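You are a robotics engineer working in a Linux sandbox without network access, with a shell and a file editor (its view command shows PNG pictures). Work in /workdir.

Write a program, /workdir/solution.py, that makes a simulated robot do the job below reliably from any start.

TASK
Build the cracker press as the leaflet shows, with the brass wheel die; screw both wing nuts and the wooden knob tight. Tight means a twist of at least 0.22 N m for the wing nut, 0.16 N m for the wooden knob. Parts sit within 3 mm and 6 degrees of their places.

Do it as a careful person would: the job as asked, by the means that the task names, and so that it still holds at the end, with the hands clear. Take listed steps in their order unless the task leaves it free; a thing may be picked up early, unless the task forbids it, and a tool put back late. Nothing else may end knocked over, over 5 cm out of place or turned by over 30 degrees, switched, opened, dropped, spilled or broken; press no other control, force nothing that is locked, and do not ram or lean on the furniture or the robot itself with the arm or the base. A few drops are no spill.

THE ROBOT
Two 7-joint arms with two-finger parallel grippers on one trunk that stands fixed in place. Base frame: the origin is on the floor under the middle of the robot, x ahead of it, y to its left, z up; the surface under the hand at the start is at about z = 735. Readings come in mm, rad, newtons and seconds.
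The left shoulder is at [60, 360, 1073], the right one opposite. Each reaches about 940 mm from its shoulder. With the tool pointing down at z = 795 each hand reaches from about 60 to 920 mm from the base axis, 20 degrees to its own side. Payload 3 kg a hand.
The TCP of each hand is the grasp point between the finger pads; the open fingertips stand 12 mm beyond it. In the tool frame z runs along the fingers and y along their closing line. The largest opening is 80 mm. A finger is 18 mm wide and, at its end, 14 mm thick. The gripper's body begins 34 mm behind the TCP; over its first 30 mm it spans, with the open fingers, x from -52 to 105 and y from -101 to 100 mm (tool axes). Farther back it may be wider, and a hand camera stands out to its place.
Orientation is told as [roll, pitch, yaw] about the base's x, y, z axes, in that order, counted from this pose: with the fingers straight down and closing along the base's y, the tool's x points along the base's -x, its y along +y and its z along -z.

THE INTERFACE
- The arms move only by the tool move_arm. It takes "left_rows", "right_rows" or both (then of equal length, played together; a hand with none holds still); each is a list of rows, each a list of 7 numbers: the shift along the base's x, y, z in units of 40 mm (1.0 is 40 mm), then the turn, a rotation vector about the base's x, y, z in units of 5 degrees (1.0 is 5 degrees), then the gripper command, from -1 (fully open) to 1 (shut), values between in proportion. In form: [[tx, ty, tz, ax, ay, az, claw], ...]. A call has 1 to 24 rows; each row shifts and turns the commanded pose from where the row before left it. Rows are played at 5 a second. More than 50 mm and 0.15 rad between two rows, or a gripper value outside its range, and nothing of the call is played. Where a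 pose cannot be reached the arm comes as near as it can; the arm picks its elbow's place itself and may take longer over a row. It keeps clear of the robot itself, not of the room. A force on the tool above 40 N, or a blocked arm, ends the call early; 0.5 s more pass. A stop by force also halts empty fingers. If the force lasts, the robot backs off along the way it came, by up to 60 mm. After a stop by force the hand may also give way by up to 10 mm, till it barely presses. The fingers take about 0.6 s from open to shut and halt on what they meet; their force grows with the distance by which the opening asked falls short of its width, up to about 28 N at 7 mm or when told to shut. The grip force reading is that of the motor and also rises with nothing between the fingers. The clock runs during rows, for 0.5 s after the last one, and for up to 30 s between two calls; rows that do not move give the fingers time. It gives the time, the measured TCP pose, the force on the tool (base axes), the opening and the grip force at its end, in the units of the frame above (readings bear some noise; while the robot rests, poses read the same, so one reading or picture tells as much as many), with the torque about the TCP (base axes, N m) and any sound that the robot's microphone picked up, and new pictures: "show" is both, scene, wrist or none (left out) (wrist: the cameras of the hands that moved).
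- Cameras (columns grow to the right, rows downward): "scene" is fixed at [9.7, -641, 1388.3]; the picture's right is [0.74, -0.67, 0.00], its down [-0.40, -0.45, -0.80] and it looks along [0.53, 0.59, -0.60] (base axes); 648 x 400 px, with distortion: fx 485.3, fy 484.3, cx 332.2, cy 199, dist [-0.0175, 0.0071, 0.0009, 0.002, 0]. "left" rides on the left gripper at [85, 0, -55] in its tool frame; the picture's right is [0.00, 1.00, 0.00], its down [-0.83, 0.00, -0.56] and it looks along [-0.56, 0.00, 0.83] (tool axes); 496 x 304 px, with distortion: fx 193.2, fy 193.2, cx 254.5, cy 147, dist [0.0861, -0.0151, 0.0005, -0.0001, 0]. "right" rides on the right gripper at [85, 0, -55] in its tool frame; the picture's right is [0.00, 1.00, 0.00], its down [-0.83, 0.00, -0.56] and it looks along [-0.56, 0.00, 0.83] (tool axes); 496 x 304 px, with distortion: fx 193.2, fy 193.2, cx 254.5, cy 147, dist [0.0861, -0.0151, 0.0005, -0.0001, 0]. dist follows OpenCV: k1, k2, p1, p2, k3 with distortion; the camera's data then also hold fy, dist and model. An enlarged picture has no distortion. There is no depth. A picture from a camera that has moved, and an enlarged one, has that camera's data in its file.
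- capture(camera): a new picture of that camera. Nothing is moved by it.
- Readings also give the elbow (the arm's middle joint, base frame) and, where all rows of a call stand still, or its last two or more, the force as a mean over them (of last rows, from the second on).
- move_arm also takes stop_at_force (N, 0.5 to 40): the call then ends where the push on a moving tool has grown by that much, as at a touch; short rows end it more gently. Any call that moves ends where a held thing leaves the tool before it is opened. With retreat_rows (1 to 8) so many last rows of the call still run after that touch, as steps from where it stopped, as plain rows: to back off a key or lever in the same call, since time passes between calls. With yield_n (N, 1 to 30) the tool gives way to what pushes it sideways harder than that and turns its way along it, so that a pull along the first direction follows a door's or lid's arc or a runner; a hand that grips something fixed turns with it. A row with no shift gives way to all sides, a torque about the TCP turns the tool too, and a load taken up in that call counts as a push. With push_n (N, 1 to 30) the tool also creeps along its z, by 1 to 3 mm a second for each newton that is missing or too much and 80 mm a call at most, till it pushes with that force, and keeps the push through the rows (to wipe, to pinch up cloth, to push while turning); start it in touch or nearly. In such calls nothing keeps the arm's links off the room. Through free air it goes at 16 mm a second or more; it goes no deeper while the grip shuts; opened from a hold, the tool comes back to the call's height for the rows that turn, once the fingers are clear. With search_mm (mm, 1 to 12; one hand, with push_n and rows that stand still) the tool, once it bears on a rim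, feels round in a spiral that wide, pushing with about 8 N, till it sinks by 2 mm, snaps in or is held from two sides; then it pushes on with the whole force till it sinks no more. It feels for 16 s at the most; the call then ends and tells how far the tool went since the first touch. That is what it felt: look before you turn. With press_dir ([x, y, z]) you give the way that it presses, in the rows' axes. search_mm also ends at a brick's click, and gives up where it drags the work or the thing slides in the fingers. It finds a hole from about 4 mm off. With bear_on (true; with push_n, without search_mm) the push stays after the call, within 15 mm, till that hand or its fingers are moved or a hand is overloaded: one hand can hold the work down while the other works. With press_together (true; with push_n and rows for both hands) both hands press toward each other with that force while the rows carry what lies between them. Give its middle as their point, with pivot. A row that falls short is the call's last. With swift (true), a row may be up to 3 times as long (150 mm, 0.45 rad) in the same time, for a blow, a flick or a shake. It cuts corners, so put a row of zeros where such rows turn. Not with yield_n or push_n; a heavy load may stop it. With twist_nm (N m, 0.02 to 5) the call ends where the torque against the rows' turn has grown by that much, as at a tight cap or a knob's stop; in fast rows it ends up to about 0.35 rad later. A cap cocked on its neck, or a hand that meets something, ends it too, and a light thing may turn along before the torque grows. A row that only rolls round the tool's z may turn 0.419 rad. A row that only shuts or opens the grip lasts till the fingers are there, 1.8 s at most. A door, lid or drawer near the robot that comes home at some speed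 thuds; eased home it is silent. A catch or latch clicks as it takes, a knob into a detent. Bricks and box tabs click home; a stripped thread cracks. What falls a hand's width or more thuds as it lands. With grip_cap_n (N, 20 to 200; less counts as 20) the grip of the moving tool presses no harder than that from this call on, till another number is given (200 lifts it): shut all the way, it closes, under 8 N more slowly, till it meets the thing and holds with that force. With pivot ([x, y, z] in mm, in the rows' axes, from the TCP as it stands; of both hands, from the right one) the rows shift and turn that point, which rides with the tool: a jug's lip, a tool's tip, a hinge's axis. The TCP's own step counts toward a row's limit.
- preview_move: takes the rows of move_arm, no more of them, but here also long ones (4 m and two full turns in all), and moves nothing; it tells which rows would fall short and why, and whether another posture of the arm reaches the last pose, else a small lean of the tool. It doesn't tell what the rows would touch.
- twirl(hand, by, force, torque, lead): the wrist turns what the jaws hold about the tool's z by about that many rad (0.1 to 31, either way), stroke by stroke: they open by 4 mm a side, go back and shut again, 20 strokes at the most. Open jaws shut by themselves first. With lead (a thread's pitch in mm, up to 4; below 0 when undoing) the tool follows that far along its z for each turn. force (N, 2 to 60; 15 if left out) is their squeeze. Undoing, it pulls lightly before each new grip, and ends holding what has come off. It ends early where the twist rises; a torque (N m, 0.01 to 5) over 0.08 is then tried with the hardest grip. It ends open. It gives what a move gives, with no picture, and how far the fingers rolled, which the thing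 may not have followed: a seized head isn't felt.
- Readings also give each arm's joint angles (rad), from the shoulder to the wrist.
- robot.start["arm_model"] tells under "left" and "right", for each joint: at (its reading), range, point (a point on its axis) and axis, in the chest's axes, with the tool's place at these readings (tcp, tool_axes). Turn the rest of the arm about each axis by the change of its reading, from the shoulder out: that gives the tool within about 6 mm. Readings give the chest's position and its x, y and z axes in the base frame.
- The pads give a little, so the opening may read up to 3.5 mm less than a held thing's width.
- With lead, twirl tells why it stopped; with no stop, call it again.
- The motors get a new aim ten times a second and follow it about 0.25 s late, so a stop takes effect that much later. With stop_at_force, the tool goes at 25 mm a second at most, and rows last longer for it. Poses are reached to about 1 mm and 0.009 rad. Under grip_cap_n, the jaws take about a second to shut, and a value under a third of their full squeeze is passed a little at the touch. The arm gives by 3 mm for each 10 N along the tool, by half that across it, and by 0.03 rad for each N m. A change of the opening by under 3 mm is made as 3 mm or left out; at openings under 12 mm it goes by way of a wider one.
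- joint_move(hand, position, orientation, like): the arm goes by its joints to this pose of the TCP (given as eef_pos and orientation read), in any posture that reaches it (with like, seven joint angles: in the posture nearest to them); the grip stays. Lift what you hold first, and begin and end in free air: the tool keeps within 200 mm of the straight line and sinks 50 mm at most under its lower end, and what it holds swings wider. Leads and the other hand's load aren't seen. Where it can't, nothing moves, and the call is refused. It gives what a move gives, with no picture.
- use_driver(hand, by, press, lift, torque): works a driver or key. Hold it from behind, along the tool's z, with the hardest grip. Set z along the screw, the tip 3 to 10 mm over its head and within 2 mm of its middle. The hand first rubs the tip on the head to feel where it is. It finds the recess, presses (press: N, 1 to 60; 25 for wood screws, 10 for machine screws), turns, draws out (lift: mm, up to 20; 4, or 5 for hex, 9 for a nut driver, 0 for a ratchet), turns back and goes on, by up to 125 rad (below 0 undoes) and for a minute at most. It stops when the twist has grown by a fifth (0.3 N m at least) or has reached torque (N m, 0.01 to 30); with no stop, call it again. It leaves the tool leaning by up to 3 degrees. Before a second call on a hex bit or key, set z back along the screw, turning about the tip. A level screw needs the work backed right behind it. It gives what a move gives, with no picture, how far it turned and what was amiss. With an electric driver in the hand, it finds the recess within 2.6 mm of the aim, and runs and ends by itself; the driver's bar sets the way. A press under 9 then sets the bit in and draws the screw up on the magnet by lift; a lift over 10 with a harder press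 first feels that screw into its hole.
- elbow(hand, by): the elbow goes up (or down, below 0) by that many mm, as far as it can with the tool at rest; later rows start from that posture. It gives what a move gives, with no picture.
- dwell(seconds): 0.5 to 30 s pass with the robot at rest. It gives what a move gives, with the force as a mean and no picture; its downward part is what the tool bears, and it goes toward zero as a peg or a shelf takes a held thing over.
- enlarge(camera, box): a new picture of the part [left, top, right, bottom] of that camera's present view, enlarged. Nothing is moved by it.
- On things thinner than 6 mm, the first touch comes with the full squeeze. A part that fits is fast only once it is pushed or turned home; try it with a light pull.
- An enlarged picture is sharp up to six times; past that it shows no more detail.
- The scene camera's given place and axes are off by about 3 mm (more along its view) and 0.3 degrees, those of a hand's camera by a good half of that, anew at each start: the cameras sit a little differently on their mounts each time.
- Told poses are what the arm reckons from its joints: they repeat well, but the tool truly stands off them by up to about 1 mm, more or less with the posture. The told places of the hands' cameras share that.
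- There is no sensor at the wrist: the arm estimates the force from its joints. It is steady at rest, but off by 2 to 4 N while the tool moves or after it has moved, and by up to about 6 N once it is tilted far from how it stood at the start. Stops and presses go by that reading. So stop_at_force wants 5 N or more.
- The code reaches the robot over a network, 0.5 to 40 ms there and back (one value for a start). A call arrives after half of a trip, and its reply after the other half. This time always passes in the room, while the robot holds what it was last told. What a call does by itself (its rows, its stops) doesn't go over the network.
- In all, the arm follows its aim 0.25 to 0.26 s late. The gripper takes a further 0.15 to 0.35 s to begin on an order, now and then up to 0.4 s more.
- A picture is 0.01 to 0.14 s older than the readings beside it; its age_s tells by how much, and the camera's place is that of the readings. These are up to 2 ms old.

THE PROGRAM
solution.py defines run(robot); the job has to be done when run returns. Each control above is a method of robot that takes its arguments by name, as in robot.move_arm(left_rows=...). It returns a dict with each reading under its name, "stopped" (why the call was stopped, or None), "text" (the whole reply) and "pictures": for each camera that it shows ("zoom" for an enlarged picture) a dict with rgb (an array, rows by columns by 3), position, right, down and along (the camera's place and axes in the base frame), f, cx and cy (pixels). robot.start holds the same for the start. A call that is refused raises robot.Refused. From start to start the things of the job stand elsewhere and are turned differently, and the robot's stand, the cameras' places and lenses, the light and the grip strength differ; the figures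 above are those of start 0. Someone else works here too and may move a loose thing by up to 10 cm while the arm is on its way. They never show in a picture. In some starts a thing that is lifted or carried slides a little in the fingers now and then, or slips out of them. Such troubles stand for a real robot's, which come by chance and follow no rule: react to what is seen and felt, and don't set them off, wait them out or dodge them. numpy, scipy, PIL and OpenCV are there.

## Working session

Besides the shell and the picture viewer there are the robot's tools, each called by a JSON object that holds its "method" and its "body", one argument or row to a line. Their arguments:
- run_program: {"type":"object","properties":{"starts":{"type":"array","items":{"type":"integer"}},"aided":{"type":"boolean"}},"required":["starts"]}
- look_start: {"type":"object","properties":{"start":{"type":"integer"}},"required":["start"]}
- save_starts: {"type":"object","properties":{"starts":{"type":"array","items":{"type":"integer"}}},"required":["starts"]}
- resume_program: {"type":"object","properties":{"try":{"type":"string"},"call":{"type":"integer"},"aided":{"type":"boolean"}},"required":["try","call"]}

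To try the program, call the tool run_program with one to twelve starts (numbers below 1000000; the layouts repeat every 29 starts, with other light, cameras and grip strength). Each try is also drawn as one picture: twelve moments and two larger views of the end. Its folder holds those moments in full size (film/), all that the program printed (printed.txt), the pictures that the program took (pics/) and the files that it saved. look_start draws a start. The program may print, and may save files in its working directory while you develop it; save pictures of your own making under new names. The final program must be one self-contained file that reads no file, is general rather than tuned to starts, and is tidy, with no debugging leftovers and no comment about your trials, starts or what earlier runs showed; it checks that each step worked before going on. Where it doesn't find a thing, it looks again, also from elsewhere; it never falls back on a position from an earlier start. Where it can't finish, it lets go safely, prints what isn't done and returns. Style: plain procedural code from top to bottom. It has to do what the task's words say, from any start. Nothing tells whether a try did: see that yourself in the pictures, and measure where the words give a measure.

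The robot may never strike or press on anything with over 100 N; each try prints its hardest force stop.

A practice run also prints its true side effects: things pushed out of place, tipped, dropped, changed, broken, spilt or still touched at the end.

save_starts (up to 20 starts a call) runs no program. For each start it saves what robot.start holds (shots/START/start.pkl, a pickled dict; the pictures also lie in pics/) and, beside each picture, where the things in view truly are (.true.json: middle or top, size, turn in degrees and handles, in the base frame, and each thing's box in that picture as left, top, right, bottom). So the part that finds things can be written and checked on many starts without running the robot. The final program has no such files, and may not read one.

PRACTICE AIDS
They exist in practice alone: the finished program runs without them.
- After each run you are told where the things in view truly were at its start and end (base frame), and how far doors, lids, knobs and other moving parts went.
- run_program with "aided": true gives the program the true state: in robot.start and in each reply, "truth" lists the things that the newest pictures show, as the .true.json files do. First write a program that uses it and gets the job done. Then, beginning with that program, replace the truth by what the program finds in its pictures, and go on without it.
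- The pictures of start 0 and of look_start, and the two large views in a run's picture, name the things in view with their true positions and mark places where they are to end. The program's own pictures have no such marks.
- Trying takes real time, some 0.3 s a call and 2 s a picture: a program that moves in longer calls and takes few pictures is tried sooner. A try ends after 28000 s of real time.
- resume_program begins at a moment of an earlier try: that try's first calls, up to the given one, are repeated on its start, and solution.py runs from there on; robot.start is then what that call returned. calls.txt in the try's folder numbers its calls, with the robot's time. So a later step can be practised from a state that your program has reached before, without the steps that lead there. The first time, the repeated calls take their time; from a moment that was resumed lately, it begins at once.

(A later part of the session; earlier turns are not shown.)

```bash
cd /workdir/dev; cat p1_shapes.py p2_vision.py
```

```text
"""Builds the cracker press in the order of its leaflet. Lengths are in mm; poses are 4 x 4 matrices."""
from itertools import product
from types import SimpleNamespace

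import cv2
import numpy as np
from scipy.spatial import cKDTree
from scipy.spatial.distance import cdist
from scipy.spatial.transform import Rotation

cv2.setNumThreads(1)

TABLE = 735.0
TRAY_FLOOR = 6.0
POST_X, POST_TOP = 56.0, 191.0
HANDS = ('left', 'right')

now = SimpleNamespace()  # the robot, its last reading and what is known of the things


# ---------------------------------------------------------------- poses

def shift(x=0.0, y=0.0, z=0.0):
    pose = np.eye(4)
    pose[:3, 3] = x, y, z
    return pose


def turn(axis, degrees):
    c, s = np.cos(np.radians(degrees)), np.sin(np.radians(degrees))
    i, j = {'x': (1, 2), 'y': (2, 0), 'z': (0, 1)}[axis]
    pose = np.eye(4)
    pose[i, i], pose[i, j], pose[j, i], pose[j, j] = c, -s, s, c
    return pose


def turns_of(period):
    return [turn('z', yaw) for yaw in range(0, 360, period or 5)]


def inverse(pose):
    back = np.eye(4)
    back[:3, :3] = pose[:3, :3].T
    back[:3, 3] = -pose[:3, :3].T @ pose[:3, 3]
    return back


def apply(pose, points):
    return np.asarray(points, float) @ pose[:3, :3].T + pose[:3, 3]


def unit(vectors):
    return vectors / np.maximum(np.linalg.norm(vectors, axis=-1, keepdims=True), 1e-9)


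def wrap(degrees, period=360.0):
    return (degrees + period / 2) % period - period / 2


def heading(pose):
    return np.degrees(np.arctan2(pose[1, 0], pose[0, 0]))


def tilt(pose):
    return np.degrees(np.arccos(np.clip(pose[2, 2], -1, 1)))


def apart(a, b):
    """The level distance between two poses."""
    return np.linalg.norm(a[:2, 3] - b[:2, 3])


def upright(pose, pivot=(0, 0, 0)):
    """A pose without its tilt, turned about a point of its own."""
    return shift(*apply(pose, pivot)) @ turn('z', heading(pose)) @ shift(*-np.array(pivot, float))


def unrolled(pose):
    """The pose of a thing on its side, turned about its axis until its x is level."""
    return pose @ turn('z', -np.degrees(np.arctan2(pose[2, 0], pose[2, 1])))


def at_height(pose, z):
    return shift(z=z - pose[2, 3]) @ pose


def neighbours(pose, by):
    return [pose @ shift(x, y) for x, y in ((by, 0), (-by, 0), (0, by), (0, -by))]


def best_of(results):
    """The result, a pose with its score, that scores highest."""
    return max(results, key=lambda result: result[1])


DOWN = turn('y', 180)


# ---------------------------------------------------------------- shapes of the things

def block(x0, x1, y0, y1, z0, z1, frame=np.eye(4)):
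    middle = shift((x0 + x1) / 2, (y0 + y1) / 2, (z0 + z1) / 2)
    return False, frame @ middle, np.abs([x1 - x0, y1 - y0, z1 - z0]) / 2


def cylinder(r, z0, z1, x=0.0, y=0.0, frame=np.eye(4)):
    return True, frame @ shift(x, y, (z0 + z1) / 2), np.array([r, r, (z1 - z0) / 2])


def line(a, b, spacing=2.0):
    """Points along an edge, each followed by the edge's direction."""
    a, b = np.array(a, float), np.array(b, float)
    n = max(2, int(np.linalg.norm(b - a) / spacing))
    points = a + (np.arange(n)[:, None] + 0.5) / n * (b - a)
    return np.hstack([points, np.tile(unit(b - a), (n, 1))])


def chain(corners, spacing=2.0):
    return np.vstack([line(a, b, spacing) for a, b in zip(corners, corners[1:])])


def rectangle(x, y, z, spacing=4.0):
    return chain([(x, y, z), (-x, y, z), (-x, -y, z), (x, -y, z), (x, y, z)], spacing)


def circle(r, z, x=0.0, n=48):
    a = np.arange(n) * 2 * np.pi / n
    return np.column_stack([x + r * np.cos(a), r * np.sin(a), np.full(n, z), -np.sin(a), np.cos(a), np.zeros(n)])


def skin(solid, spacing):
    """Points all over the surface of a solid."""
    is_round, frame, half = solid
    x, y, z = (np.linspace(-h, h, 2 + int(2 * h / spacing)) for h in half)
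    if is_round:
        rings = [(half[0], h) for h in z] + [(r, h) for r in x[(x > 0) & (x < half[0])] for h in z[[0, -1]]]
        points = np.vstack([circle(r, h, n=max(8, int(2 * np.pi * r / spacing)))[:, :3] for r, h in rings])
    else:
        points = np.stack(np.meshgrid(x, y, z), -1).reshape(-1, 3)
        points = points[(np.abs(points) > half - 1e-6).any(1)]
    return apply(frame, points)


def shape(solids, edges, tubes, colour, face, period=0, spacing=5.0, yaws=None):
    """A thing's model. Solids hide and obstruct; edges and the flanks of tubes (r, z0, z1, x) are matched in
    pictures; face holds points of the thing's colour; period is its symmetry about z (0: round), and yaws the range
    of headings in which it is sought."""
    return dict(solids=solids, edges=np.vstack(edges), tubes=tubes, colour=colour, face=np.vstack(face)[:, :3],
                period=period, yaws=yaws or (0, period), skin=np.vstack([skin(s, spacing) for s in solids]))


def face_of(model, pose):
    """Points that show a model's colour; those of a round thing on its side lie along its axis."""
    is_round, _, half = model['solids'][0]
    if is_round and 45 < tilt(pose) < 135 and model is not SHAPES['nut']:
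        return apply(pose, line((0, 0, 1), (0, 0, 2 * half[2] - 1), half[2] / 6)[:, :3])
    return apply(pose, model['face'] * (1, 1, tilt(pose) < 135))


def tube(r, bore, height, colour):
    core = [line((0, 0, 0), (0, 0, height), 3)] if colour == 'black' else []
    return shape([cylinder(r, 0, height)], [circle(r - 0.25, height), circle(bore, height, n=32), circle(r, 0)],
                 [(r, 0, height, 0)], colour, [circle((r + bore) / 2, height, n=16)] + core)


def disc(colour):
    return shape([cylinder(24, 0, 10)], [circle(23.6, 10, n=64), circle(24, 0.4, n=32)], (), colour,
                 [circle(20, 10, n=16)])


def tray(fittings):
    rims = [block(-125, 125, 136 * s, 140 * s, 0, 10.5) for s in (-1, 1)]
    rims += [block(121 * s, 125 * s, -140, 140, 0, 10.5) for s in (-1, 1)]
    return shape(rims + fittings, [rectangle(125, 140, 12, 10), rectangle(125, 140, 0, 10)], (), 'slate',
                 [rectangle(110, 125, 6, 20)], 360, 6, (-135, -45))


def wing(side):
    outline = [(8.5, 2.8), (15.2, 6.2), (18.8, 14), (17, 21), (11, 21), (7.3, 12)]
    return np.vstack([chain([(side * x, y, z) for x, z in outline], 1.5) for y in (-2, 2)])


SIDES = (-1, 1)
SHEET = turn('y', 26.8)
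SHAPES = {
    'base': shape([block(-84.8, 84.8, -54.7, 54.7, 0, 15), cylinder(32.5, 15, 22)]
                  + [cylinder(r, 15, z, s * POST_X) for r, z in ((3.8, POST_TOP - 3), (3, POST_TOP)) for s in SIDES],
                  [rectangle(84.8, 54.7, 15, 8), rectangle(85, 55, 1.3, 12)]
                  + [circle(2.9, POST_TOP, s * POST_X, 24) for s in SIDES],
                  [(r, z0, z1, s * POST_X) for r, z0, z1 in ((3.73, 22, 160), (3.94, 165, 187)) for s in SIDES], 'red',
                  [rectangle(77, 47, 15, 12), rectangle(40, 38, 15, 12)], 180),
    'dish': shape([cylinder(27.3, 0, 18), cylinder(28.5, 12, 18)],
                  [circle(28.5, 18, n=64), circle(27, 18, n=32), circle(27.3, 0, n=32)], (), 'steel',
                  [circle(20, 18, n=12), circle(8, 18, n=4)]),
    'black spacer': tube(8.95, 5.15, 46, 'black'),
    'white spacer': tube(8.95, 5.15, 90, 'white'),
    'holder': shape([block(-70, 70, -28.6, 28.6, 0, 8), cylinder(28.7, 8, 25)],
                    [rectangle(70, 28.6, 8), rectangle(70, 28.6, 0, 8), circle(28.7, 25), circle(25.9, 25)]
                    + [circle(4.8, 8, s * POST_X, 20) for s in SIDES], (), 'steel',
                    [line((42 * s, -22, 8), (42 * s, 22, 8), 6) for s in SIDES], 180),
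    'die': disc('brass'),
    'spare die': disc('steel'),
    'barrel': tube(24, 21, 80, 'steel'),
    'plunger': shape([cylinder(20, 0, 14), block(-4.75, 4.75, -4.75, 4.75, 14, 128), cylinder(3.8, 128, 140)],
                     [circle(19.7, 14), circle(20, 0, n=24), rectangle(4.75, 4.75, 128, 1.5), circle(3.6, 139, n=16)]
                     + [line((4.75 * a, 4.75 * b, 14), (4.75 * a, 4.75 * b, 128), 6) for a in SIDES for b in SIDES],
                     [(3.7, 128, 139, 0)], 'white', [circle(14, 14, n=16)], 90),
    'top plate': shape([block(-70, 70, -26, 26, 0, 12)],
                       [rectangle(70, 26, 12), rectangle(70, 26, 0, 6), rectangle(5.5, 5.5, 12, 2)]
                       + [circle(5, 12, s * POST_X, 16) for s in SIDES], (), 'red',
                       [rectangle(64, 19, 12, 10)], 180),
    'nut': shape([cylinder(8.3, 0, 12)] + [block(8 * s, 17 * s, -2, 2, 7, 21) for s in SIDES],
                 [circle(8.3, 12, n=24), circle(8.3, 0, n=24), wing(-1), wing(1)], [(8.3, 0, 12, 0)], 'brass',
                 [line((10 * s, 0, 8), (15 * s, 0, 18), 3) for s in SIDES] + [circle(6.5, 9, n=6)], 180, 3),
    'ring': tube(15, 7.8, 14, 'blue'),
    'knob': shape([cylinder(11, 0, 18), cylinder(21, 19, 38)], [circle(11, 0, n=24)], [(11, 0, 16, 0)], 'beech',
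                  [circle(16, 39, n=12), circle(6, 41, n=4)]),
    'left tray': tray([block(x - 4, x + 4, y - 20, y + 20, 6, 14) for x in (-75, 5) for y in (-20, 80)]
                      + [cylinder(3.5, 6, 24, x, y) for x, y in ((-85, -95), (-20, -95), (85, 45), (85, 105))]),
    'right tray': tray([cylinder(16, 6, 12, x, -20) for x in (-78, 0)]),
    'leaflet': shape([block(0, 1, -210, 210, 0, 297, SHEET)],
                     [chain(apply(SHEET, [(0, 210, 297), (0, 210, 0), (0, -210, 0), (0, -210, 297)]), 8)], (),
                     'white', [apply(SHEET, line((0, -200, 4), (0, 200, 4), 10)[:, :3])], 360, 12, (-45, 45)),
}
KNOB_HEAD = np.array([(21, 19), (24, 24), (24, 32), (20, 38), (10, 41)])


def fingers(opening):
    """The solids of both fingers in the tool's frame."""
    solids = []
    for s in SIDES:
        face = shift(y=s * opening / 2)
        solids += [block(-9, 9, 0, 14 * s, -5, 12.5, face), block(-10.5, 10.5, 10 * s, 24 * s, -34, -22, face),
                   block(-10, 10, -3.5, 3.5, -21, 0, face @ shift(0, 11.5 * s, -4) @ turn('x', 27 * s))]
    return solids


def finger_shape(opening):
    ridges = [((8.2, 2, 9.9), (8.2, 13, 9.9)), ((-9.3, 0.4, -2.9), (-9.3, 0.4, 1.6)),
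              ((8.7, 14.4, -2.4), (8.7, 14.4, 8.6)), ((8.7, 9.6, -2.4), (8.7, 9.6, 8.6)),
              ((8.7, 15.5, -5.4), (9.7, 21.5, -15.4)), ((7.7, 9.8, -4.4), (-8.3, 9.8, -4.4))]
    edges = [line(*[(x, s * (opening / 2 + y), z) for x, y, z in ends], 0.7) for ends in ridges for s in SIDES]
    return dict(solids=[], edges=np.vstack(edges), tubes=())


def placed(solids, pose):
    return [(is_round, pose @ frame, half) for is_round, frame, half in solids]


def solids_of(things):
    return [solid for thing in things for solid in placed(SHAPES[thing['kind']]['solids'], thing['pose'])]


def points_of(things):
    return np.vstack([np.zeros((0, 3))] + [apply(thing['pose'], SHAPES[thing['kind']]['skin']) for thing in things])


def height_of(kind):
    return SHAPES[kind]['skin'][:, 2].max()


def middle(kind, pose):
    return apply(pose, (0, 0, height_of(kind) / 2))


def resting(kind, lean, floor):
    """The pose of a thing that is tipped by lean about its x, with its middle over the origin, on a floor."""
    pose = turn('x', lean) @ shift(z=-height_of(kind) / 2)
    return shift(z=floor - apply(pose, SHAPES[kind]['skin'])[:, 2].min()) @ pose

# ---------------------------------------------------------------- pictures

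WOOD = np.array([1.22, 1.0, 0.8])
# Each colour's range of warmth, of yellowness and of brightness, with the table's wood at 0.4, 0 and 1.
COLOURS = {'red': ((0.35, 9), (-9, -0.3), (0, 9)), 'brass': ((0.3, 9), (0.32, 9), (0, 9)),
           'beech': ((0.6, 0.95), (0.03, 0.22), (0.5, 9)), 'blue': ((-9, -0.45), (-9, 9), (0, 9)),
           'slate': ((-0.3, -0.07), (-0.1, 0.1), (0, 9)), 'black': ((-0.1, 0.4), (-0.1, 0.1), (0, 0.55)),
           'white': ((0.0, 0.28), (-0.1, 0.1), (0.85, 9)), 'steel': ((0.02, 0.25), (-0.1, 0.1), (0, 9))}
CELL = 2.5
ON_SUPPORTS = ('die', 'spare die', 'holder', 'top plate')
# By how much a thing is tipped when it lies on its side.
LYING = {'nut': 90, 'ring': 90, 'black spacer': 90, 'white spacer': 90, 'barrel': 90, 'die': 90, 'dish': 90,
         'plunger': 97, 'knob': 62}


def make_view(picture, camera, screen, wood):
    """A picture without distortion or colour cast (wood is the table's colour in it), with its gradients, its camera
    and a mask of the pixels that none of the solids in screen covers."""
    rows, columns = picture['rgb'].shape[:2]
    lens = np.array([[picture['f'], 0, picture['cx']], [0, picture.get('fy', picture['f']), picture['cy']], [0, 0, 1]])
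    bend = np.array(picture.get('dist', np.zeros(5)), float)
    source = cv2.initUndistortRectifyMap(lens, bend, None, lens, (columns, rows), cv2.CV_32FC2)[0]
    rgb = cv2.GaussianBlur(pick(picture['rgb'].astype(np.float32), source), (0, 0), 0.9) * np.float32(WOOD / wood)
    clear = ((source > 2) & (source < (columns - 3, rows - 3))).all(2).astype(np.uint8)
    view = dict(rgb=rgb, clear=clear, matrix=lens @ inverse(camera)[:3], eye=camera[:3, 3], f=lens[0, 0],
                dx=cv2.Sobel(rgb, -1, 1, 0) / 8, dy=cv2.Sobel(rgb, -1, 0, 1) / 8)
    return masked(view, screen, 1)


def masked(view, solids, margin):
    """A view without the pixels that show some solids."""
    clear = view['clear'].copy()
    for is_round, frame, half in solids:
        pixels, depth = project(view, skin((is_round, frame, half + margin), 8))
        if (depth > 5).any():
            cv2.fillConvexPoly(clear, cv2.convexHull(pixels[depth > 5].round().astype(np.int32)), 0)
    return dict(view, clear=clear)


def project(view, points):
    """The pixels of points, and their depths."""
    q = points @ view['matrix'][:, :3].T + view['matrix'][:, 3]
    return q[..., :2] / np.maximum(q[..., 2:], 1e-3), q[..., 2]


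def pick(image, pixels):
    pixels = pixels.astype(np.float32)
    return cv2.remap(image, pixels[..., 0], pixels[..., 1], cv2.INTER_LINEAR, borderMode=cv2.BORDER_REPLICATE)


def ramp(x, low, high):
    return np.clip((x - low) / (high - low), 0, 1)


def likeness(rgb, colour):
    """How well pixels match a named colour, from 0 to 1."""
    r, g, b = (np.log(rgb[..., i] + 0.04) for i in range(3))
    match = 1.0
    for value, (low, high), soft in zip((r - b, 2 * g - r - b, rgb.mean(-1)), COLOURS[colour], (0.12, 0.15, 0.3)):
        match = match * ramp(value, low - soft, low) * ramp(value, high + soft, high)
    return match


def hidden(points, eye, solids, slack):
    """Which points lie behind or in one of the solids, each grown by slack."""
    behind = np.zeros(len(points), bool)
    for is_round, frame, half in solids:
        half = half + slack
        start = (points - frame[:3, 3]) @ frame[:3, :3]
        ray = (eye - points) @ frame[:3, :3] + 1e-9
        low, high = (-half - start) / ray, (half - start) / ray
        enter, leave = np.minimum(low, high), np.maximum(low, high)
        if is_round:
            a, b = (ray[:, :2] ** 2).sum(1), (ray[:, :2] * start[:, :2]).sum(1)
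            root = np.sqrt(np.maximum(b * b - a * ((start[:, :2] ** 2).sum(1) - half[0] ** 2), 0))
            enter[:, :2], leave[:, :2] = ((-b - root) / a)[:, None], ((-b + root) / a)[:, None]
        behind |= np.maximum(enter.max(1), 0) < np.minimum(leave.min(1), 1)
    return behind


def in_sight(view, points, others):
    pixels, depth = project(view, points)
    rows, columns = view['clear'].shape
    u, v = np.clip(pixels.round(), 0, (columns - 1, rows - 1)).astype(int).T
    seen = (depth > 20) & (view['clear'][v, u] > 0)
    seen[seen] = ~hidden(points[seen], view['eye'], others, 1.0)
    return seen


def outline(model, eye):
    """The edge points of a model that an eye can see, with their directions, all in the model's frame."""
    edges = [model['edges']]
    for r, z0, z1, x in model['tubes']:
        away = np.hypot(eye[0] - x, eye[1])
        if away > 1.5 * r:
            for a in np.arctan2(eye[1], eye[0] - x) + np.arccos(r / away) * np.array(SIDES):
                foot = (x + r * np.cos(a), r * np.sin(a))
                edges.append(line((*foot, z0), (*foot, z1), max(1.2, (z1 - z0) / 24)))
    edges = np.vstack(edges)
    edges = edges[~hidden(edges[:, :3], eye, model['solids'], -0.35)]
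    if model is SHAPES['knob']:
        rims = np.array([circle(r, z, n=64) for r, z in KNOB_HEAD])
        sight = unit(rims[1, :, :3] - eye)
        outward = np.cross(sight, rims[1, :, 3:])
        outward *= np.sign((outward * (rims[1, :, :3] - (0, 0, 28))).sum(1, keepdims=True))
        outermost = ((rims[..., :3] - eye) * outward).sum(2).argmax(0)
        edges = np.vstack([edges, rims[outermost, np.arange(64)]])
    return edges


def seen_outline(model, pose, view, others):
    edges = outline(model, apply(inverse(pose), view['eye']))
    return edges[in_sight(view, apply(pose, edges[:, :3]), others)]


def nearest_edges(view, points, directions, reach):
    """For each point the picture's edge across it: its way in the picture, how far off it is (mm), its strength."""
    pixels, depth = project(view, points)
    along = unit(project(view, points + 0.1 * directions)[0] - pixels)
    across = along[:, ::-1] * (1, -1)
    scale = view['f'] / depth
    span = np.maximum(reach * scale, 1.5)[:, None]
    steps = np.linspace(-1, 1, 2 * int(np.clip(span.max(), 4, 30)) + 1)
    probes = pixels[:, None] + (span * steps)[..., None] * across[:, None]
    dx, dy = (sum(pick(view[key], probes + k * along[:, None]) for k in (-1.5, 0, 1.5)) / 3 for key in ('dx', 'dy'))
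    normal, lengthwise = (np.linalg.norm(dx * v[:, :1, None] + dy * v[:, 1:, None], axis=2) for v in (across, along))
    strength = np.maximum(normal - lengthwise, 0)
    inner = strength[:, 1:-1]
    peaks = (inner >= strength[:, :-2]) & (inner > strength[:, 2:])
    merit = peaks * inner / (inner + 0.06) * np.exp(-1.5 * steps[1:-1] ** 2)
    best, rows = merit.argmax(1) + 1, np.arange(len(points))
    before, top, after = (strength[rows, best + k] for k in (-1, 0, 1))
    between = np.clip((after - before) / (2 * np.maximum(2 * top - before - after, 1e-6)), -0.5, 0.5)
    offset = (steps[best] + between * (steps[1] - steps[0])) * span[:, 0] / scale
    slope = across @ view['matrix'][:2, :3] - (across * pixels).sum(1, keepdims=True) * view['matrix'][2, :3]
    return slope / view['f'], offset, ramp(top, 0.012, 0.06) * (merit.max(1) > 0), 1 / scale


def fit(model, pose, views, freedom, reach, others=(), axes=None, pivot=None):
    """Moves a model until its edges lie on those of the views. Freedom is the expected error of the first pose: three
    shifts (mm) and three turns (degrees) in axes, about pivot. Gives the pose and a score from 0 to 1."""
    axes = np.eye(3) if axes is None else axes[:3, :3]
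    pivot = pose[:3, 3] if pivot is None else np.array(pivot, float)
    spread = np.maximum(np.array(freedom, float), 1e-3) * np.repeat([1, np.pi / 180], 3)
    state, first, score = np.zeros(6), pose, 0.0
    for k, span in enumerate(np.r_[np.geomspace(reach, 0.8, 6), 0.8, 0.8]):
        if k % 3 == 0:
            edges = [seen_outline(model, pose, view, list(others)) for view in views]
        if sum(map(len, edges)) < 12:
            return first, 0.0
        rows = []
        for view, seen in zip(views, edges):
            if len(seen):
                points = apply(pose, seen[:, :3])
                slope, offset, strength, grain = nearest_edges(view, points, seen[:, 3:] @ pose[:3, :3].T, span)
                lever = np.cross(points - pivot - axes @ state[:3], slope)
                rows.append(np.column_stack([slope @ axes, lever @ axes, offset, strength, grain]))
        rows = np.vstack(rows)
        jacobian, (offset, strength, grain) = rows[:, :6], rows[:, 6:].T
        score = np.mean(strength * np.exp(-(offset / np.hypot(0.6, grain)) ** 2))
        noise, step = np.hypot(0.25 * span, 0.6 * grain), np.zeros(6)
        for _ in range(4):
            weight = strength / (1 + ((offset - jacobian @ step) / (1.5 * noise)) ** 2) / noise ** 2 * 30 / len(rows)
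            step = np.linalg.solve(jacobian.T * weight @ jacobian + np.diag(spread ** -2),
                                   jacobian.T * weight @ offset - state / spread ** 2)
        state += step
        motion = shift(*pivot + axes @ state[:3])
        motion[:3, :3] = Rotation.from_rotvec(axes @ state[3:]).as_matrix()
        pose = motion @ shift(*-pivot) @ first
    return pose, score


def colour_match(model, pose, views, others=()):
    """How well the places of a model's face have its colour in the views, from 0 to 1; fairly well if all are hidden.
    Steel may mirror any colour."""
    points, found = face_of(model, pose), []
    for view in views:
        seen = points[in_sight(view, points, list(others))]
        if len(seen):
            found.append(likeness(pick(view['rgb'], project(view, seen)[0][None])[0], model['colour']))
    return max(np.concatenate(found).mean(), 0.4 * (model['colour'] == 'steel')) if found else 0.7


def from_above(views, height, colour, area):
    """The views laid on a level plane and averaged: maps of a colour and of the edges' directions (angle doubled)."""
    x, y = np.meshgrid(np.arange(*area[:2], CELL), np.arange(*area[2:], CELL), indexing='ij')
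    cells = np.stack([x, y, np.full_like(x, height)], -1).astype(np.float32)
    maps, total = 0.0, 0.05
    for view in views:
        pixels, depth = project(view, cells)
        pixels = np.clip(pixels, -9, 9999)
        clear = cv2.erode(pick(view['clear'], pixels), np.ones((3, 3), np.uint8)) * (depth > 20)
        weight = clear * np.minimum(view['f'] * CELL / np.maximum(depth, 20), 1.5) ** 3
        rgb = pick(view['rgb'], pixels)
        gx, gy = cv2.Sobel(rgb, -1, 0, 1) / 8, cv2.Sobel(rgb, -1, 1, 0) / 8
        energy = (gx * gx + gy * gy).sum(2) + 0.004
        layers = [likeness(rgb, colour), (gx * gx - gy * gy).sum(2) / energy, (2 * gx * gy).sum(2) / energy]
        maps, total = maps + weight * np.array(layers), total + weight
    return cells, (maps / total).astype(np.float32)


def stencil(points, values):
    """Values at level places as a square kernel of map cells."""
    cells = np.round(points[:, :2] / CELL).astype(int)
    n = np.abs(cells).max()
    kernel = np.zeros((2 * n + 1, 2 * n + 1), np.float32)
    np.add.at(kernel, tuple((cells + n).T), values / len(points))
    return kernel


def candidates(model, rest, views, area, taken, count):
    """The poses, away from the points taken, where the views look most like the top of a model that rests so."""
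    face = face_of(model, rest)
    edges = outline(model, inverse(rest)[:3, :3] @ (0, 0, 2000))
    points, directions = apply(rest, edges[:, :3]), edges[:, 3:] @ rest[:3, :3].T
    height = np.median(face[:, 2])
    off_level = np.abs(points[:, 2] - height) + 99 * (np.abs(directions[:, 2]) > 0.5)
    near = off_level < max(9, np.percentile(off_level, 10) + 1)
    points, normals = points[near], np.arctan2(directions[near, 0], -directions[near, 1])
    cells, (colour, *field) = from_above(views, height, model['colour'], area)
    first, last = model['yaws'] if tilt(rest) < 45 or tilt(rest) > 135 else (0, 360)
    yaws = np.arange(first, last + 1, np.clip(400 / np.abs(points[:, :2]).max(), 2, 30))
    scores = []
    for yaw in yaws:
        doubled = 2 * (normals + np.radians(yaw))
        edge = sum(cv2.filter2D(layer, -1, stencil(apply(turn('z', yaw), points), part(doubled)))
                   for layer, part in zip(field, (np.cos, np.sin)))
        tint = cv2.filter2D(colour, -1, stencil(apply(turn('z', yaw), face), np.ones(len(face))))
        scores.append(tint * (np.maximum(edge, 0) + (0.02 if model['colour'] in ('steel', 'white') else 0.3)))
    best, found = np.max(scores, 0), []
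    if len(taken):
        best[cKDTree(taken[:, :2]).query(cells[..., :2], distance_upper_bound=8)[0] < 8] = 0
    for _ in range(count):
        i, j = np.unravel_index(best.argmax(), best.shape)
        if best[i, j] > 0.02:
            found.append(shift(*cells[i, j, :2]) @ turn('z', yaws[np.argmax([s[i, j] for s in scores])]) @ rest)
        best[np.hypot(*(cells[..., :2] - cells[i, j, :2]).T).T < 0.7 * np.abs(points[:, :2]).max() + 8] = 0
    return found


def freedom_of(kind, pose, slack):
    """How far a resting thing's pose may be off, in its level axes, if its place is known to within slack."""
    if kind == 'top plate' and pose[2, 3] > TABLE + 150:
        return [slack, slack, 0.5, 0, 0, slack]
    lying = tilt(pose) > 45
    sway = 5 if kind in ('holder', 'top plate') else 0
    return [slack, slack, min(slack, 5), sway, 12 if lying else sway, 2 * slack * (lying or SHAPES[kind]['period'] > 0)]


def floor_at(point):
    """The height of the table, or of a tray's floor, under a point."""
    inside = [np.abs(apply(inverse(thing['pose']), point)[:2]) < (125, 140)
              for thing in now.things if 'tray' in thing['kind']]
    return TABLE + TRAY_FLOOR * any(map(all, inside))


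def settle(kind, pose, views, slack, others):
    """Fits a resting thing to the views, on the floor if it is near it. Gives its pose, without the roll of a thing
    that lies on its side, and the score of its edges."""
    model = SHAPES[kind]
    freedom = freedom_of(kind, pose, slack)
    pose, score = fit(model, pose, views, freedom, slack, others, turn('z', heading(pose)), middle(kind, pose))
    points = apply(pose, model['skin'])
    lowest = points[points[:, 2].argmin()]
    drop = pose[2, 3] - TABLE if 'tray' in kind else lowest[2] - floor_at(lowest)
    if -13 < drop < 5 and score > 0.25 and kind not in ON_SUPPORTS:
        pose, freedom[2] = shift(z=-drop) @ pose, 0.3
        pose, score = fit(model, pose, views, freedom, 3, others, turn('z', heading(pose)), middle(kind, pose))
    return unrolled(pose) if 45 < tilt(pose) < 135 and kind in LYING else pose, score


def look_alikes(kind, pose, views):
    """The poses of a thing that a fit is apt to mistake for this one. Those of the knob are told apart from nearby."""
    if kind == 'nut':
        return [pose @ turn('z', degrees) for degrees in (-18, 18, -36, 36)]
    if kind == 'knob' and np.linalg.norm(views[-1]['eye'] - pose[:3, 3]) < 190:
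        head = apply(pose, (0, 0, 29))
        rests = [resting(kind, 0, floor_at(head))]
        rests += [spin @ resting(kind, LYING[kind], floor_at(head)) for spin in turns_of(36)]
        return [shift(*(head - apply(rest, (0, 0, 29)))[:2]) @ rest for rest in rests]
    return neighbours(pose, 8) if kind in ('base', 'holder', 'top plate') else []


def resettle(kind, pose, views, slack, others):
    """Like settle, but unless the fit is very good it tries the poses that look alike too."""
    best = settle(kind, pose, views, slack, others)
    firsts = look_alikes(kind, pose, views) if best[1] < 0.8 else []
    other = best_of([best] + [settle(kind, first, views, slack, others) for first in firsts])
    return other if other[1] > 1.05 * best[1] else best


def share_seen(kind, pose, views, others):
    """The largest share of a thing that one of the views has in sight."""
    points = SHAPES[kind]['skin']
    return max(in_sight(view, apply(pose, points[::len(points) // 100 + 1]), others).mean() for view in views)


def match(kind, pose, views, slack, others):
    """Like settle, but the score also tells whether the colour is right and enough is seen."""
    pose, score = settle(kind, pose, views, slack, others)
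    if score > 0.1:
        score *= colour_match(SHAPES[kind], pose, views, others) * ramp(share_seen(kind, pose, views, others), 0.1, 0.4)
    return pose, score


def find(kind, rests, views, area, known):
    """The best pose for a kind of thing that is none of the known things, with its score."""
    others = solids_of(known)
    taken = points_of([thing for thing in known if ('tray' in thing['kind']) == ('tray' in kind)])
    views = [masked(view, solids_of([thing for thing in known if thing['kind'] == 'leaflet']), 8) for view in views]
    lists = [candidates(SHAPES[kind], rest, views, area, taken, 12) for rest in rests]
    best = None, 0.0
    for rank in range(12):
        if rank < 4 or best[1] < 0.45:
            found = [match(kind, poses[rank], views, 6, others) for poses in lists if rank < len(poses)]
            best = best_of([best] + found)
    return best
```

```bash
cd /workdir/dev; cat p3_motion.py p4_look.py
```

```text
# ---------------------------------------------------------------- the arms

SHOULDERS = {'left': np.array([60.0, 360.0, 1073.0]), 'right': np.array([60.0, -360.0, 1073.0])}
MID_ROLL = {'left': -45.0, 'right': 45.0}
FULL_STRETCH, FOLDED = 706.0, 250.0
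FINGERTIP = 12.5
TOUCH = 7.0
# The hand behind the fingers as columns in the tool's frame: x0, x1, y0, y1 and the z of their front.
HAND_BODY = [(-21, 21, -102, 102, -34), (-29, 29, -102, 102, -50), (-53, 0, -16, 16, -43), (72, 106, -13, 13, -44),
             (0, 72, -13, 13, -60), (-44, 44, -18, 18, -105), (-38, 38, -88, 88, -110)]
FOREARM_RADIUS = 54.0


class Setback(Exception):
    """A step did not go as it should."""


def tcp(hand):
    pose = shift(*now.reading[hand + '_eef_pos'])
    pose[:3, :3] = Rotation.from_euler('xyz', now.reading[hand + '_orientation']).as_matrix()
    return pose @ DOWN


def opening(hand):
    return now.reading[hand + '_gripper_width']


def yaw_of(tool):
    return np.degrees(np.arctan2(-tool[0, 1], tool[1, 1]))


def bearing(hand, tool):
    x, y = tool[:2, 3] - SHOULDERS[hand][:2]
    return np.degrees(np.arctan2(y, x))


def roll_of(hand, tool):
    """How far the last joint is from the middle of its range, which spans 164 degrees either way."""
    return wrap(yaw_of(tool) - bearing(hand, tool) - MID_ROLL[hand])


def arm_frame(hand, tool):
    """The tool's frame, turned about its z so that its x points to the shoulder's side."""
    x, y, _ = apply(inverse(tool), SHOULDERS[hand])
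    return tool @ turn('z', np.degrees(np.arctan2(y, x)))


def wrist(hand, tool):
    return apply(arm_frame(hand, tool), (88, 0, -207))


def stretch(hand, tool):
    return np.linalg.norm(wrist(hand, tool) - SHOULDERS[hand])


def forearm(hand, tool):
    """The middles of balls that cover the wrist and the forearm, which bulges toward the other arm."""
    joint, inward = wrist(hand, tool), -np.sign(SHOULDERS[hand][1]) * arm_frame(hand, tool)[:3, 1]
    rising = unit(unit(SHOULDERS[hand] - joint) + (0, 0, 0.2))
    return np.array([joint + s * inward + t * rising for s in (0, 45, 90) for t in (0, 60, 120)])


def hand_columns(shut, wide):
    """The columns of the whole hand, with its fingers anywhere between two openings."""
    finger = [(-9, 9, 0, 14, FINGERTIP - 1), (-10, 10, 3, 19, -4), (-10.5, 10.5, 9, 25, -13)]
    spans = [(x0, x1, *sorted((s * (shut / 2 + y0), s * (wide / 2 + y1))), z)
             for x0, x1, y0, y1, z in finger for s in SIDES]
    return np.array(spans + HAND_BODY)


def gap_to(columns, points):
    x0, x1, y0, y1, front = columns.T[..., None]
    x, y, z = points.T
    beyond = np.array([np.maximum(x0 - x, x - x1), np.maximum(y0 - y, y - y1), z - front])
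    return (np.linalg.norm(np.maximum(beyond, 0), axis=0) + np.minimum(beyond.max(0), 0)).min(initial=99)


def clearance(hand, tool, columns, points):
    """The room between points and a hand that comes to a pose along its fingers, with its wrist and forearm."""
    local, balls = apply(inverse(tool), points[points[:, 2] > tool[2, 3] - 90]), forearm(hand, tool)
    return min(gap_to(columns, local[(np.abs(local[:, :2]) < 125).all(1) & (local[:, 2] < 30)]),
               cdist(balls, points[points[:, 2] > balls[:, 2].min() - 80]).min(initial=999) - FOREARM_RADIUS)


def corners_of(columns):
    return np.array([(x, y, z) for x0, x1, y0, y1, z in columns for x in (x0, x1) for y in np.linspace(y0, y1, 5)])


def clears_floor(tool, columns, floor):
    """Whether the fingers stay just over a floor, and the rest of the hand a little more."""
    corners = corners_of(columns)
    return (apply(tool, corners)[:, 2] > floor + np.where(corners[:, 2] > -30, 0.8, 4)).all()


def way(hand, start, goal, step):
    """Poses from start to goal, at most step apart, that keep the last joint within its range."""
    spin = roll_of(hand, goal) - roll_of(hand, start) + wrap(bearing(hand, goal) - bearing(hand, start))
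    swing = Rotation.from_matrix((turn('z', -spin) @ goal @ inverse(start))[:3, :3]).as_rotvec()
    stride = goal[:3, 3] - start[:3, 3]
    count = int(max(np.linalg.norm(stride) / step, np.hypot(spin, np.degrees(np.linalg.norm(swing))) / 7.5)) + 1
    poses = []
    for t in np.arange(1, count + 1) / count:
        poses.append(shift(*start[:3, 3] + t * stride) @ turn('z', t * spin))
        poses[-1][:3, :3] = poses[-1][:3, :3] @ Rotation.from_rotvec(t * swing).as_matrix() @ start[:3, :3]
    return poses


def blend(a, b, share):
    """The pose that lies a share of the way from a to b."""
    swing = Rotation.from_matrix(b[:3, :3] @ a[:3, :3].T).as_rotvec()
    pose = shift(*a[:3, 3] + share * (b - a)[:3, 3])
    pose[:3, :3] = Rotation.from_rotvec(share * swing).as_matrix() @ a[:3, :3]
    return pose


def rows_through(hand, poses):
    rows = []
    for a, b in zip([now.aim[hand]] + poses, poses):
        spin = Rotation.from_matrix(b[:3, :3] @ a[:3, :3].T).as_rotvec(degrees=True)
        rows.append([*map(float, (b - a)[:3, 3] / 40), *map(float, spin / 5), now.claw[hand]])
    return rows


def follow_load(hand):
    """Notes where the thing in a hand now is, and whether it is still between the fingers."""
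    thing = now.held.get(hand)
    if thing:
        thing['pose'] = tcp(hand) @ thing['in hand']
        if opening(hand) < thing['width'] - 4:
            del now.held[hand]
            thing['lost'] = True
            raise Setback(f'the {thing["kind"]} slipped out of the fingers')


def play(hand, poses, **options):
    """Takes the tool through poses, a row each. Tells why it was stopped, if it was. The arm lands a little off at
    random, so its aim is taken to lie between where it was sent and where it stands."""
    for k in range(0, len(poses), 24):
        rows, goal = rows_through(hand, poses[k:k + 24]), poses[k:k + 24][-1]
        now.reading = now.robot.move_arm(**{hand + '_rows': rows}, **options)
        stopped = now.reading['stopped']
        miss = np.linalg.norm((tcp(hand) - goal)[:3, 3])
        if miss > 12 and not stopped and 'push_n' not in options:
            stopped = 'the pose is out of its reach'
        now.aim[hand] = blend(goal, tcp(hand), 1.0 if stopped or miss > 4 or 'push_n' in options else 0.4)
        follow_load(hand)
        if stopped:
            return stopped
    return None


def move(hand, *goals, step=12.0):
    """Goes straight from goal to goal through free air and comes to rest."""
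    poses = [pose for a, b in zip((now.aim[hand],) + goals, goals) for pose in way(hand, a, b, step)]
    stopped = play(hand, poses + poses[-1:])
    if stopped:
        raise Setback(f'the {hand} hand was stopped: {stopped}')


def feel(hand, goal, step=4.0, force=TOUCH):
    """Goes down toward a goal until the tool touches something. Gives the height that is left."""
    play(hand, way(hand, now.aim[hand], goal, step), stop_at_force=force)
    return tcp(hand)[2, 3] - goal[2, 3]


def claw_for(width):
    return float(np.clip(1 - width / 40, -1, 1))


def set_fingers(hand, width):
    now.claw[hand] = claw_for(width)
    play(hand, [now.aim[hand]])


def obstacles(*but):
    """Points on all that stands on the table."""
    return points_of(things_but(*but, *now.held.values()))


def within_reach(hand, tool):
    """A pose, drawn toward the shoulder if the arm cannot reach it."""
    while stretch(hand, tool) > FULL_STRETCH:
        tool = shift(*4 * unit(SHOULDERS[hand][:2] - tool[:2, 3])) @ tool
    return tool


def travel(hand, goal):
    """Rises, crosses over all that stands on the table and stops over a goal."""
    body = corners_of(hand_columns(0, 80))
    if hand in now.held:
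        body = np.vstack([body, apply(now.held[hand]['in hand'], SHAPES[now.held[hand]['kind']]['skin'])])
    tall = obstacles()
    tall = tall[tall[:, 2] > TABLE + 150]
    skyline = np.full((130, 160), TABLE + 150, np.float32)
    np.maximum.at(skyline, tuple((tall[:, :2] / 10 + (0, 80)).astype(int).T), tall[:, 2])
    skyline = cv2.dilate(skyline, np.ones((7, 7), np.uint8))
    start = now.aim[hand]
    poses = [start] + way(hand, start, goal, 40)
    needed = []
    for pose in poses:
        points = np.vstack([apply(pose, body), forearm(hand, pose) - (0, 0, FOREARM_RADIUS)])
        under = skyline[tuple(np.clip(points[:, :2] / 10 + (0, 80), 0, (129, 159)).astype(int).T)]
        needed.append(pose[2, 3] + (under + 16 - points[:, 2]).max())
    needed[0], needed[-1] = max(needed[0], start[2, 3]), max(needed[-1], goal[2, 3])
    order = np.arange(len(poses))
    heights = (np.array(needed) - 22 * np.maximum(np.abs(order - order[:, None]) - 1, 0)).max(1)
    poses = [within_reach(hand, at_height(pose, z)) for pose, z in zip(poses, heights)]
    stopped = play(hand, way(hand, start, poses[0], 25) + poses[1:] + poses[-1:])
    if stopped:
        raise Setback(f'the {hand} hand was stopped: {stopped}')


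def park(hand):
    """Takes a hand out of the other's way."""
    side = np.sign(SHOULDERS[hand][1])
    if side * tcp(hand)[1, 3] < 400 or tcp(hand)[2, 3] < 1000:
        travel(hand, shift(460, side * 430, 1030) @ DOWN)


def other_hand(hand):
    return HANDS[hand == 'left']


# ---------------------------------------------------------------- looking

# Where the left hand looks from, and its pitch; the right hand mirrors it.
SURVEY = [(430, 300, 12), (520, 170, 15), (610, 390, 15), (720, 220, 12)]
SECOND_SURVEY = [(720, 380, 12), (640, 170, 12), (540, 380, 10), (400, 180, 8)]
# What is on the table, in the order in which it is sought, and how far above the table it usually rests.
INVENTORY = [('leaflet', 0), ('base', 0), ('left tray', 0), ('right tray', 0),
             ('ring', 4), ('die', 12), ('top plate', 8), ('holder', 12), ('knob', 4),
             ('white spacer', 6), ('white spacer', 6), ('plunger', 4), ('barrel', 4), ('spare die', 12), ('dish', 4),
             ('black spacer', 4), ('black spacer', 4), ('nut', 4), ('nut', 4)]
SURE = 0.2


def view_from(hand, picture):
    tool = tcp(hand)
    return make_view(picture, tool @ now.mount[hand], placed(fingers(opening(hand)), tool), now.wood[hand])


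def wide_view(hand):
    return view_from(hand, now.robot.capture(camera=hand)['pictures'][hand])


def close_view(hand, points, margin):
    """An enlarged view of points, with a margin in mm."""
    lens = now.lens[hand]
    local = apply(inverse(tcp(hand) @ now.mount[hand]), points)
    pixels = local[:, :2] / local[:, 2:] * lens['f'] + (lens['cx'], lens['cy'])
    centre, size = (pixels.max(0) + pixels.min(0)) / 2, np.array(lens['rgb'].shape[1::-1])
    share = np.clip(((np.ptp(pixels, axis=0) + 2 * margin * lens['f'] / local[:, 2].mean()) / size).max(), 0.2, 0.98)
    corner = np.clip(centre - share * size / 2, 0, (1 - share) * size)
    box = [int(v) for v in (*corner, *corner + share * size)]
    return view_from(hand, now.robot.enlarge(camera=hand, box=box)['pictures']['zoom'])


def calibrate(hand):
    """Takes a camera's colour cast from the table, and its true place on the hand from the fingers."""
    lens = now.lens[hand] = now.robot.capture(camera=hand)['pictures'][hand]
    now.wood[hand] = np.median(lens['rgb'], (0, 1))
    mount = shift(85, 0, -55) @ turn('y', -34.26) @ turn('z', 90)
    picture = now.robot.enlarge(camera=hand, box=[100, 150, 410, 304])['pictures']['zoom']
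    view = make_view(picture, mount, [], now.wood[hand])
    tries = [fit(finger_shape(opening(hand)), shift(x=x), [view], [3, 3, 3, 0, 0, 0], 4) for x in (-3, 0, 3)]
    now.mount[hand] = inverse(best_of(tries)[0]) @ mount


def survey(places):
    """Views of the whole table from both hands."""
    views = []
    for x, y, pitch in places:
        for hand, side in zip(HANDS, (1, -1)):
            goal = shift(x, side * y, 1040) @ turn('y', pitch) @ DOWN
            if hand not in now.held:
                now.claw[hand] = -1.0
                travel(hand, goal)
                if hand not in now.mount:
                    calibrate(hand)
                views.append(wide_view(hand))
    return views


def rests_of(kind, level, leans=None):
    return [resting(kind, lean, TABLE + level) for lean in leans or ((0, 90) if kind == 'nut' else (0,))]


def area_for(kind):
    """Where to seek a kind of thing, as x0, x1, y0, y1: around the trays, once they are found."""
    trays = [thing['pose'][:2, 3] for thing in now.things if 'tray' in thing['kind']]
    if len(trays) < 2:
        return 290, 960, -560 * (kind != 'left tray'), 520 * (kind != 'right tray')
    x = np.mean(trays, 0)[0]
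    return x - 235, x + 290, trays[1][1] - 220, trays[0][1] + 300


def take_stock():
    """Finds all things on the table, looking again from elsewhere if one is not plain to see."""
    views, more = survey(SURVEY), []
    for kind, level in INVENTORY:
        area, rests = area_for(kind), rests_of(kind, level)
        pose, score = find(kind, rests, views, area, things_but())
        if score < (SURE if 'tray' in kind else 0.33):
            more = more or survey(SECOND_SURVEY)
            pose, score = best_of([find(kind, rests, some, area, things_but()) for some in (views + more, more)])
        if score < SURE and kind in ('base', 'left tray', 'right tray'):
            raise Setback(f'the {kind} is not to be found')
        now.things.append(dict(kind=kind, pose=shift(550, 0, TABLE) if pose is None else pose, level=level,
                               built=kind == 'base', lost=score < SURE / 2))


def things_but(*but):
    return [thing for thing in now.things if not thing['lost'] and not any(thing is other for other in but)]


def named(kind):
    return next(thing for thing in now.things if thing['kind'] == kind)


def screens(thing):
    """The solids that may hide a thing."""
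    return solids_of([other for other in things_but(thing) if apart(other['pose'], thing['pose']) < 260
                      and 'tray' not in other['kind']])


def landmark():
    """The part by which the press is found: the base, until the top plate hides it."""
    return named('top plate' if named('top plate')['built'] else 'base')


def set_pose(thing, pose):
    """Notes where a thing is; the base and the top plate take the rest of the press along."""
    change = pose @ inverse(thing['pose'])
    for other in now.things:
        if other is thing or thing['kind'] in ('base', 'top plate') and thing['built'] and other['built']:
            other['pose'] = change @ other['pose']


def spot(thing, views, thorough):
    """Finds a thing in the views where it was, or else where someone may have moved it; a thorough search allows for
    its having toppled. Tells its score."""
    kind, before = thing['kind'], thing['pose']
    pose, score = resettle(kind, before, views, 5, screens(thing))
    if score < 0.45:
        x, y = middle(kind, before)[:2]
        known = [other for other in things_but(thing) if not (thing['built'] and other['built'])]
        toppled = kind in LYING and (thorough or tilt(before) > 45)
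        rests = rests_of(kind, thing['level'], (0, LYING[kind]) if toppled else None)
        elsewhere, merit = find(kind, rests, views, (x - 180, x + 180, y - 180, y + 180), known)
        if merit > max(0.33, score + 0.1) and np.hypot(*middle(kind, elsewhere)[:2] - (x, y)) < 125:
            pose, score = elsewhere, merit
    if thing['built']:
        change = heading(pose) - heading(before)
        pose = at_height(upright(pose), before[2, 3]) @ turn('z', wrap(change, 180) - change)
    if score > 0.33 and np.abs(points_of([thing]) - apply(pose, SHAPES[kind]['skin'])).max() > 2.5:
        set_pose(thing, pose)
    return score


def check_around(thing, views):
    """Finds a thing and its loose neighbours in the views. Tells its score, and whether all stand where they stood."""
    loose = [other for other in things_but(thing, *now.held.values()) if other['kind'] in GRIPS and not other['built']
             and apart(other['pose'], thing['pose']) < 200
             and share_seen(other['kind'], other['pose'], views, screens(other)) > 0.7]
    before = [other['pose'] for other in [thing] + loose]
    scores = [spot(other, views, other is thing) for other in [thing] + loose]
    return scores[0], all(apart(pose, other['pose']) < 8 for pose, other in zip(before, [thing] + loose))
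```

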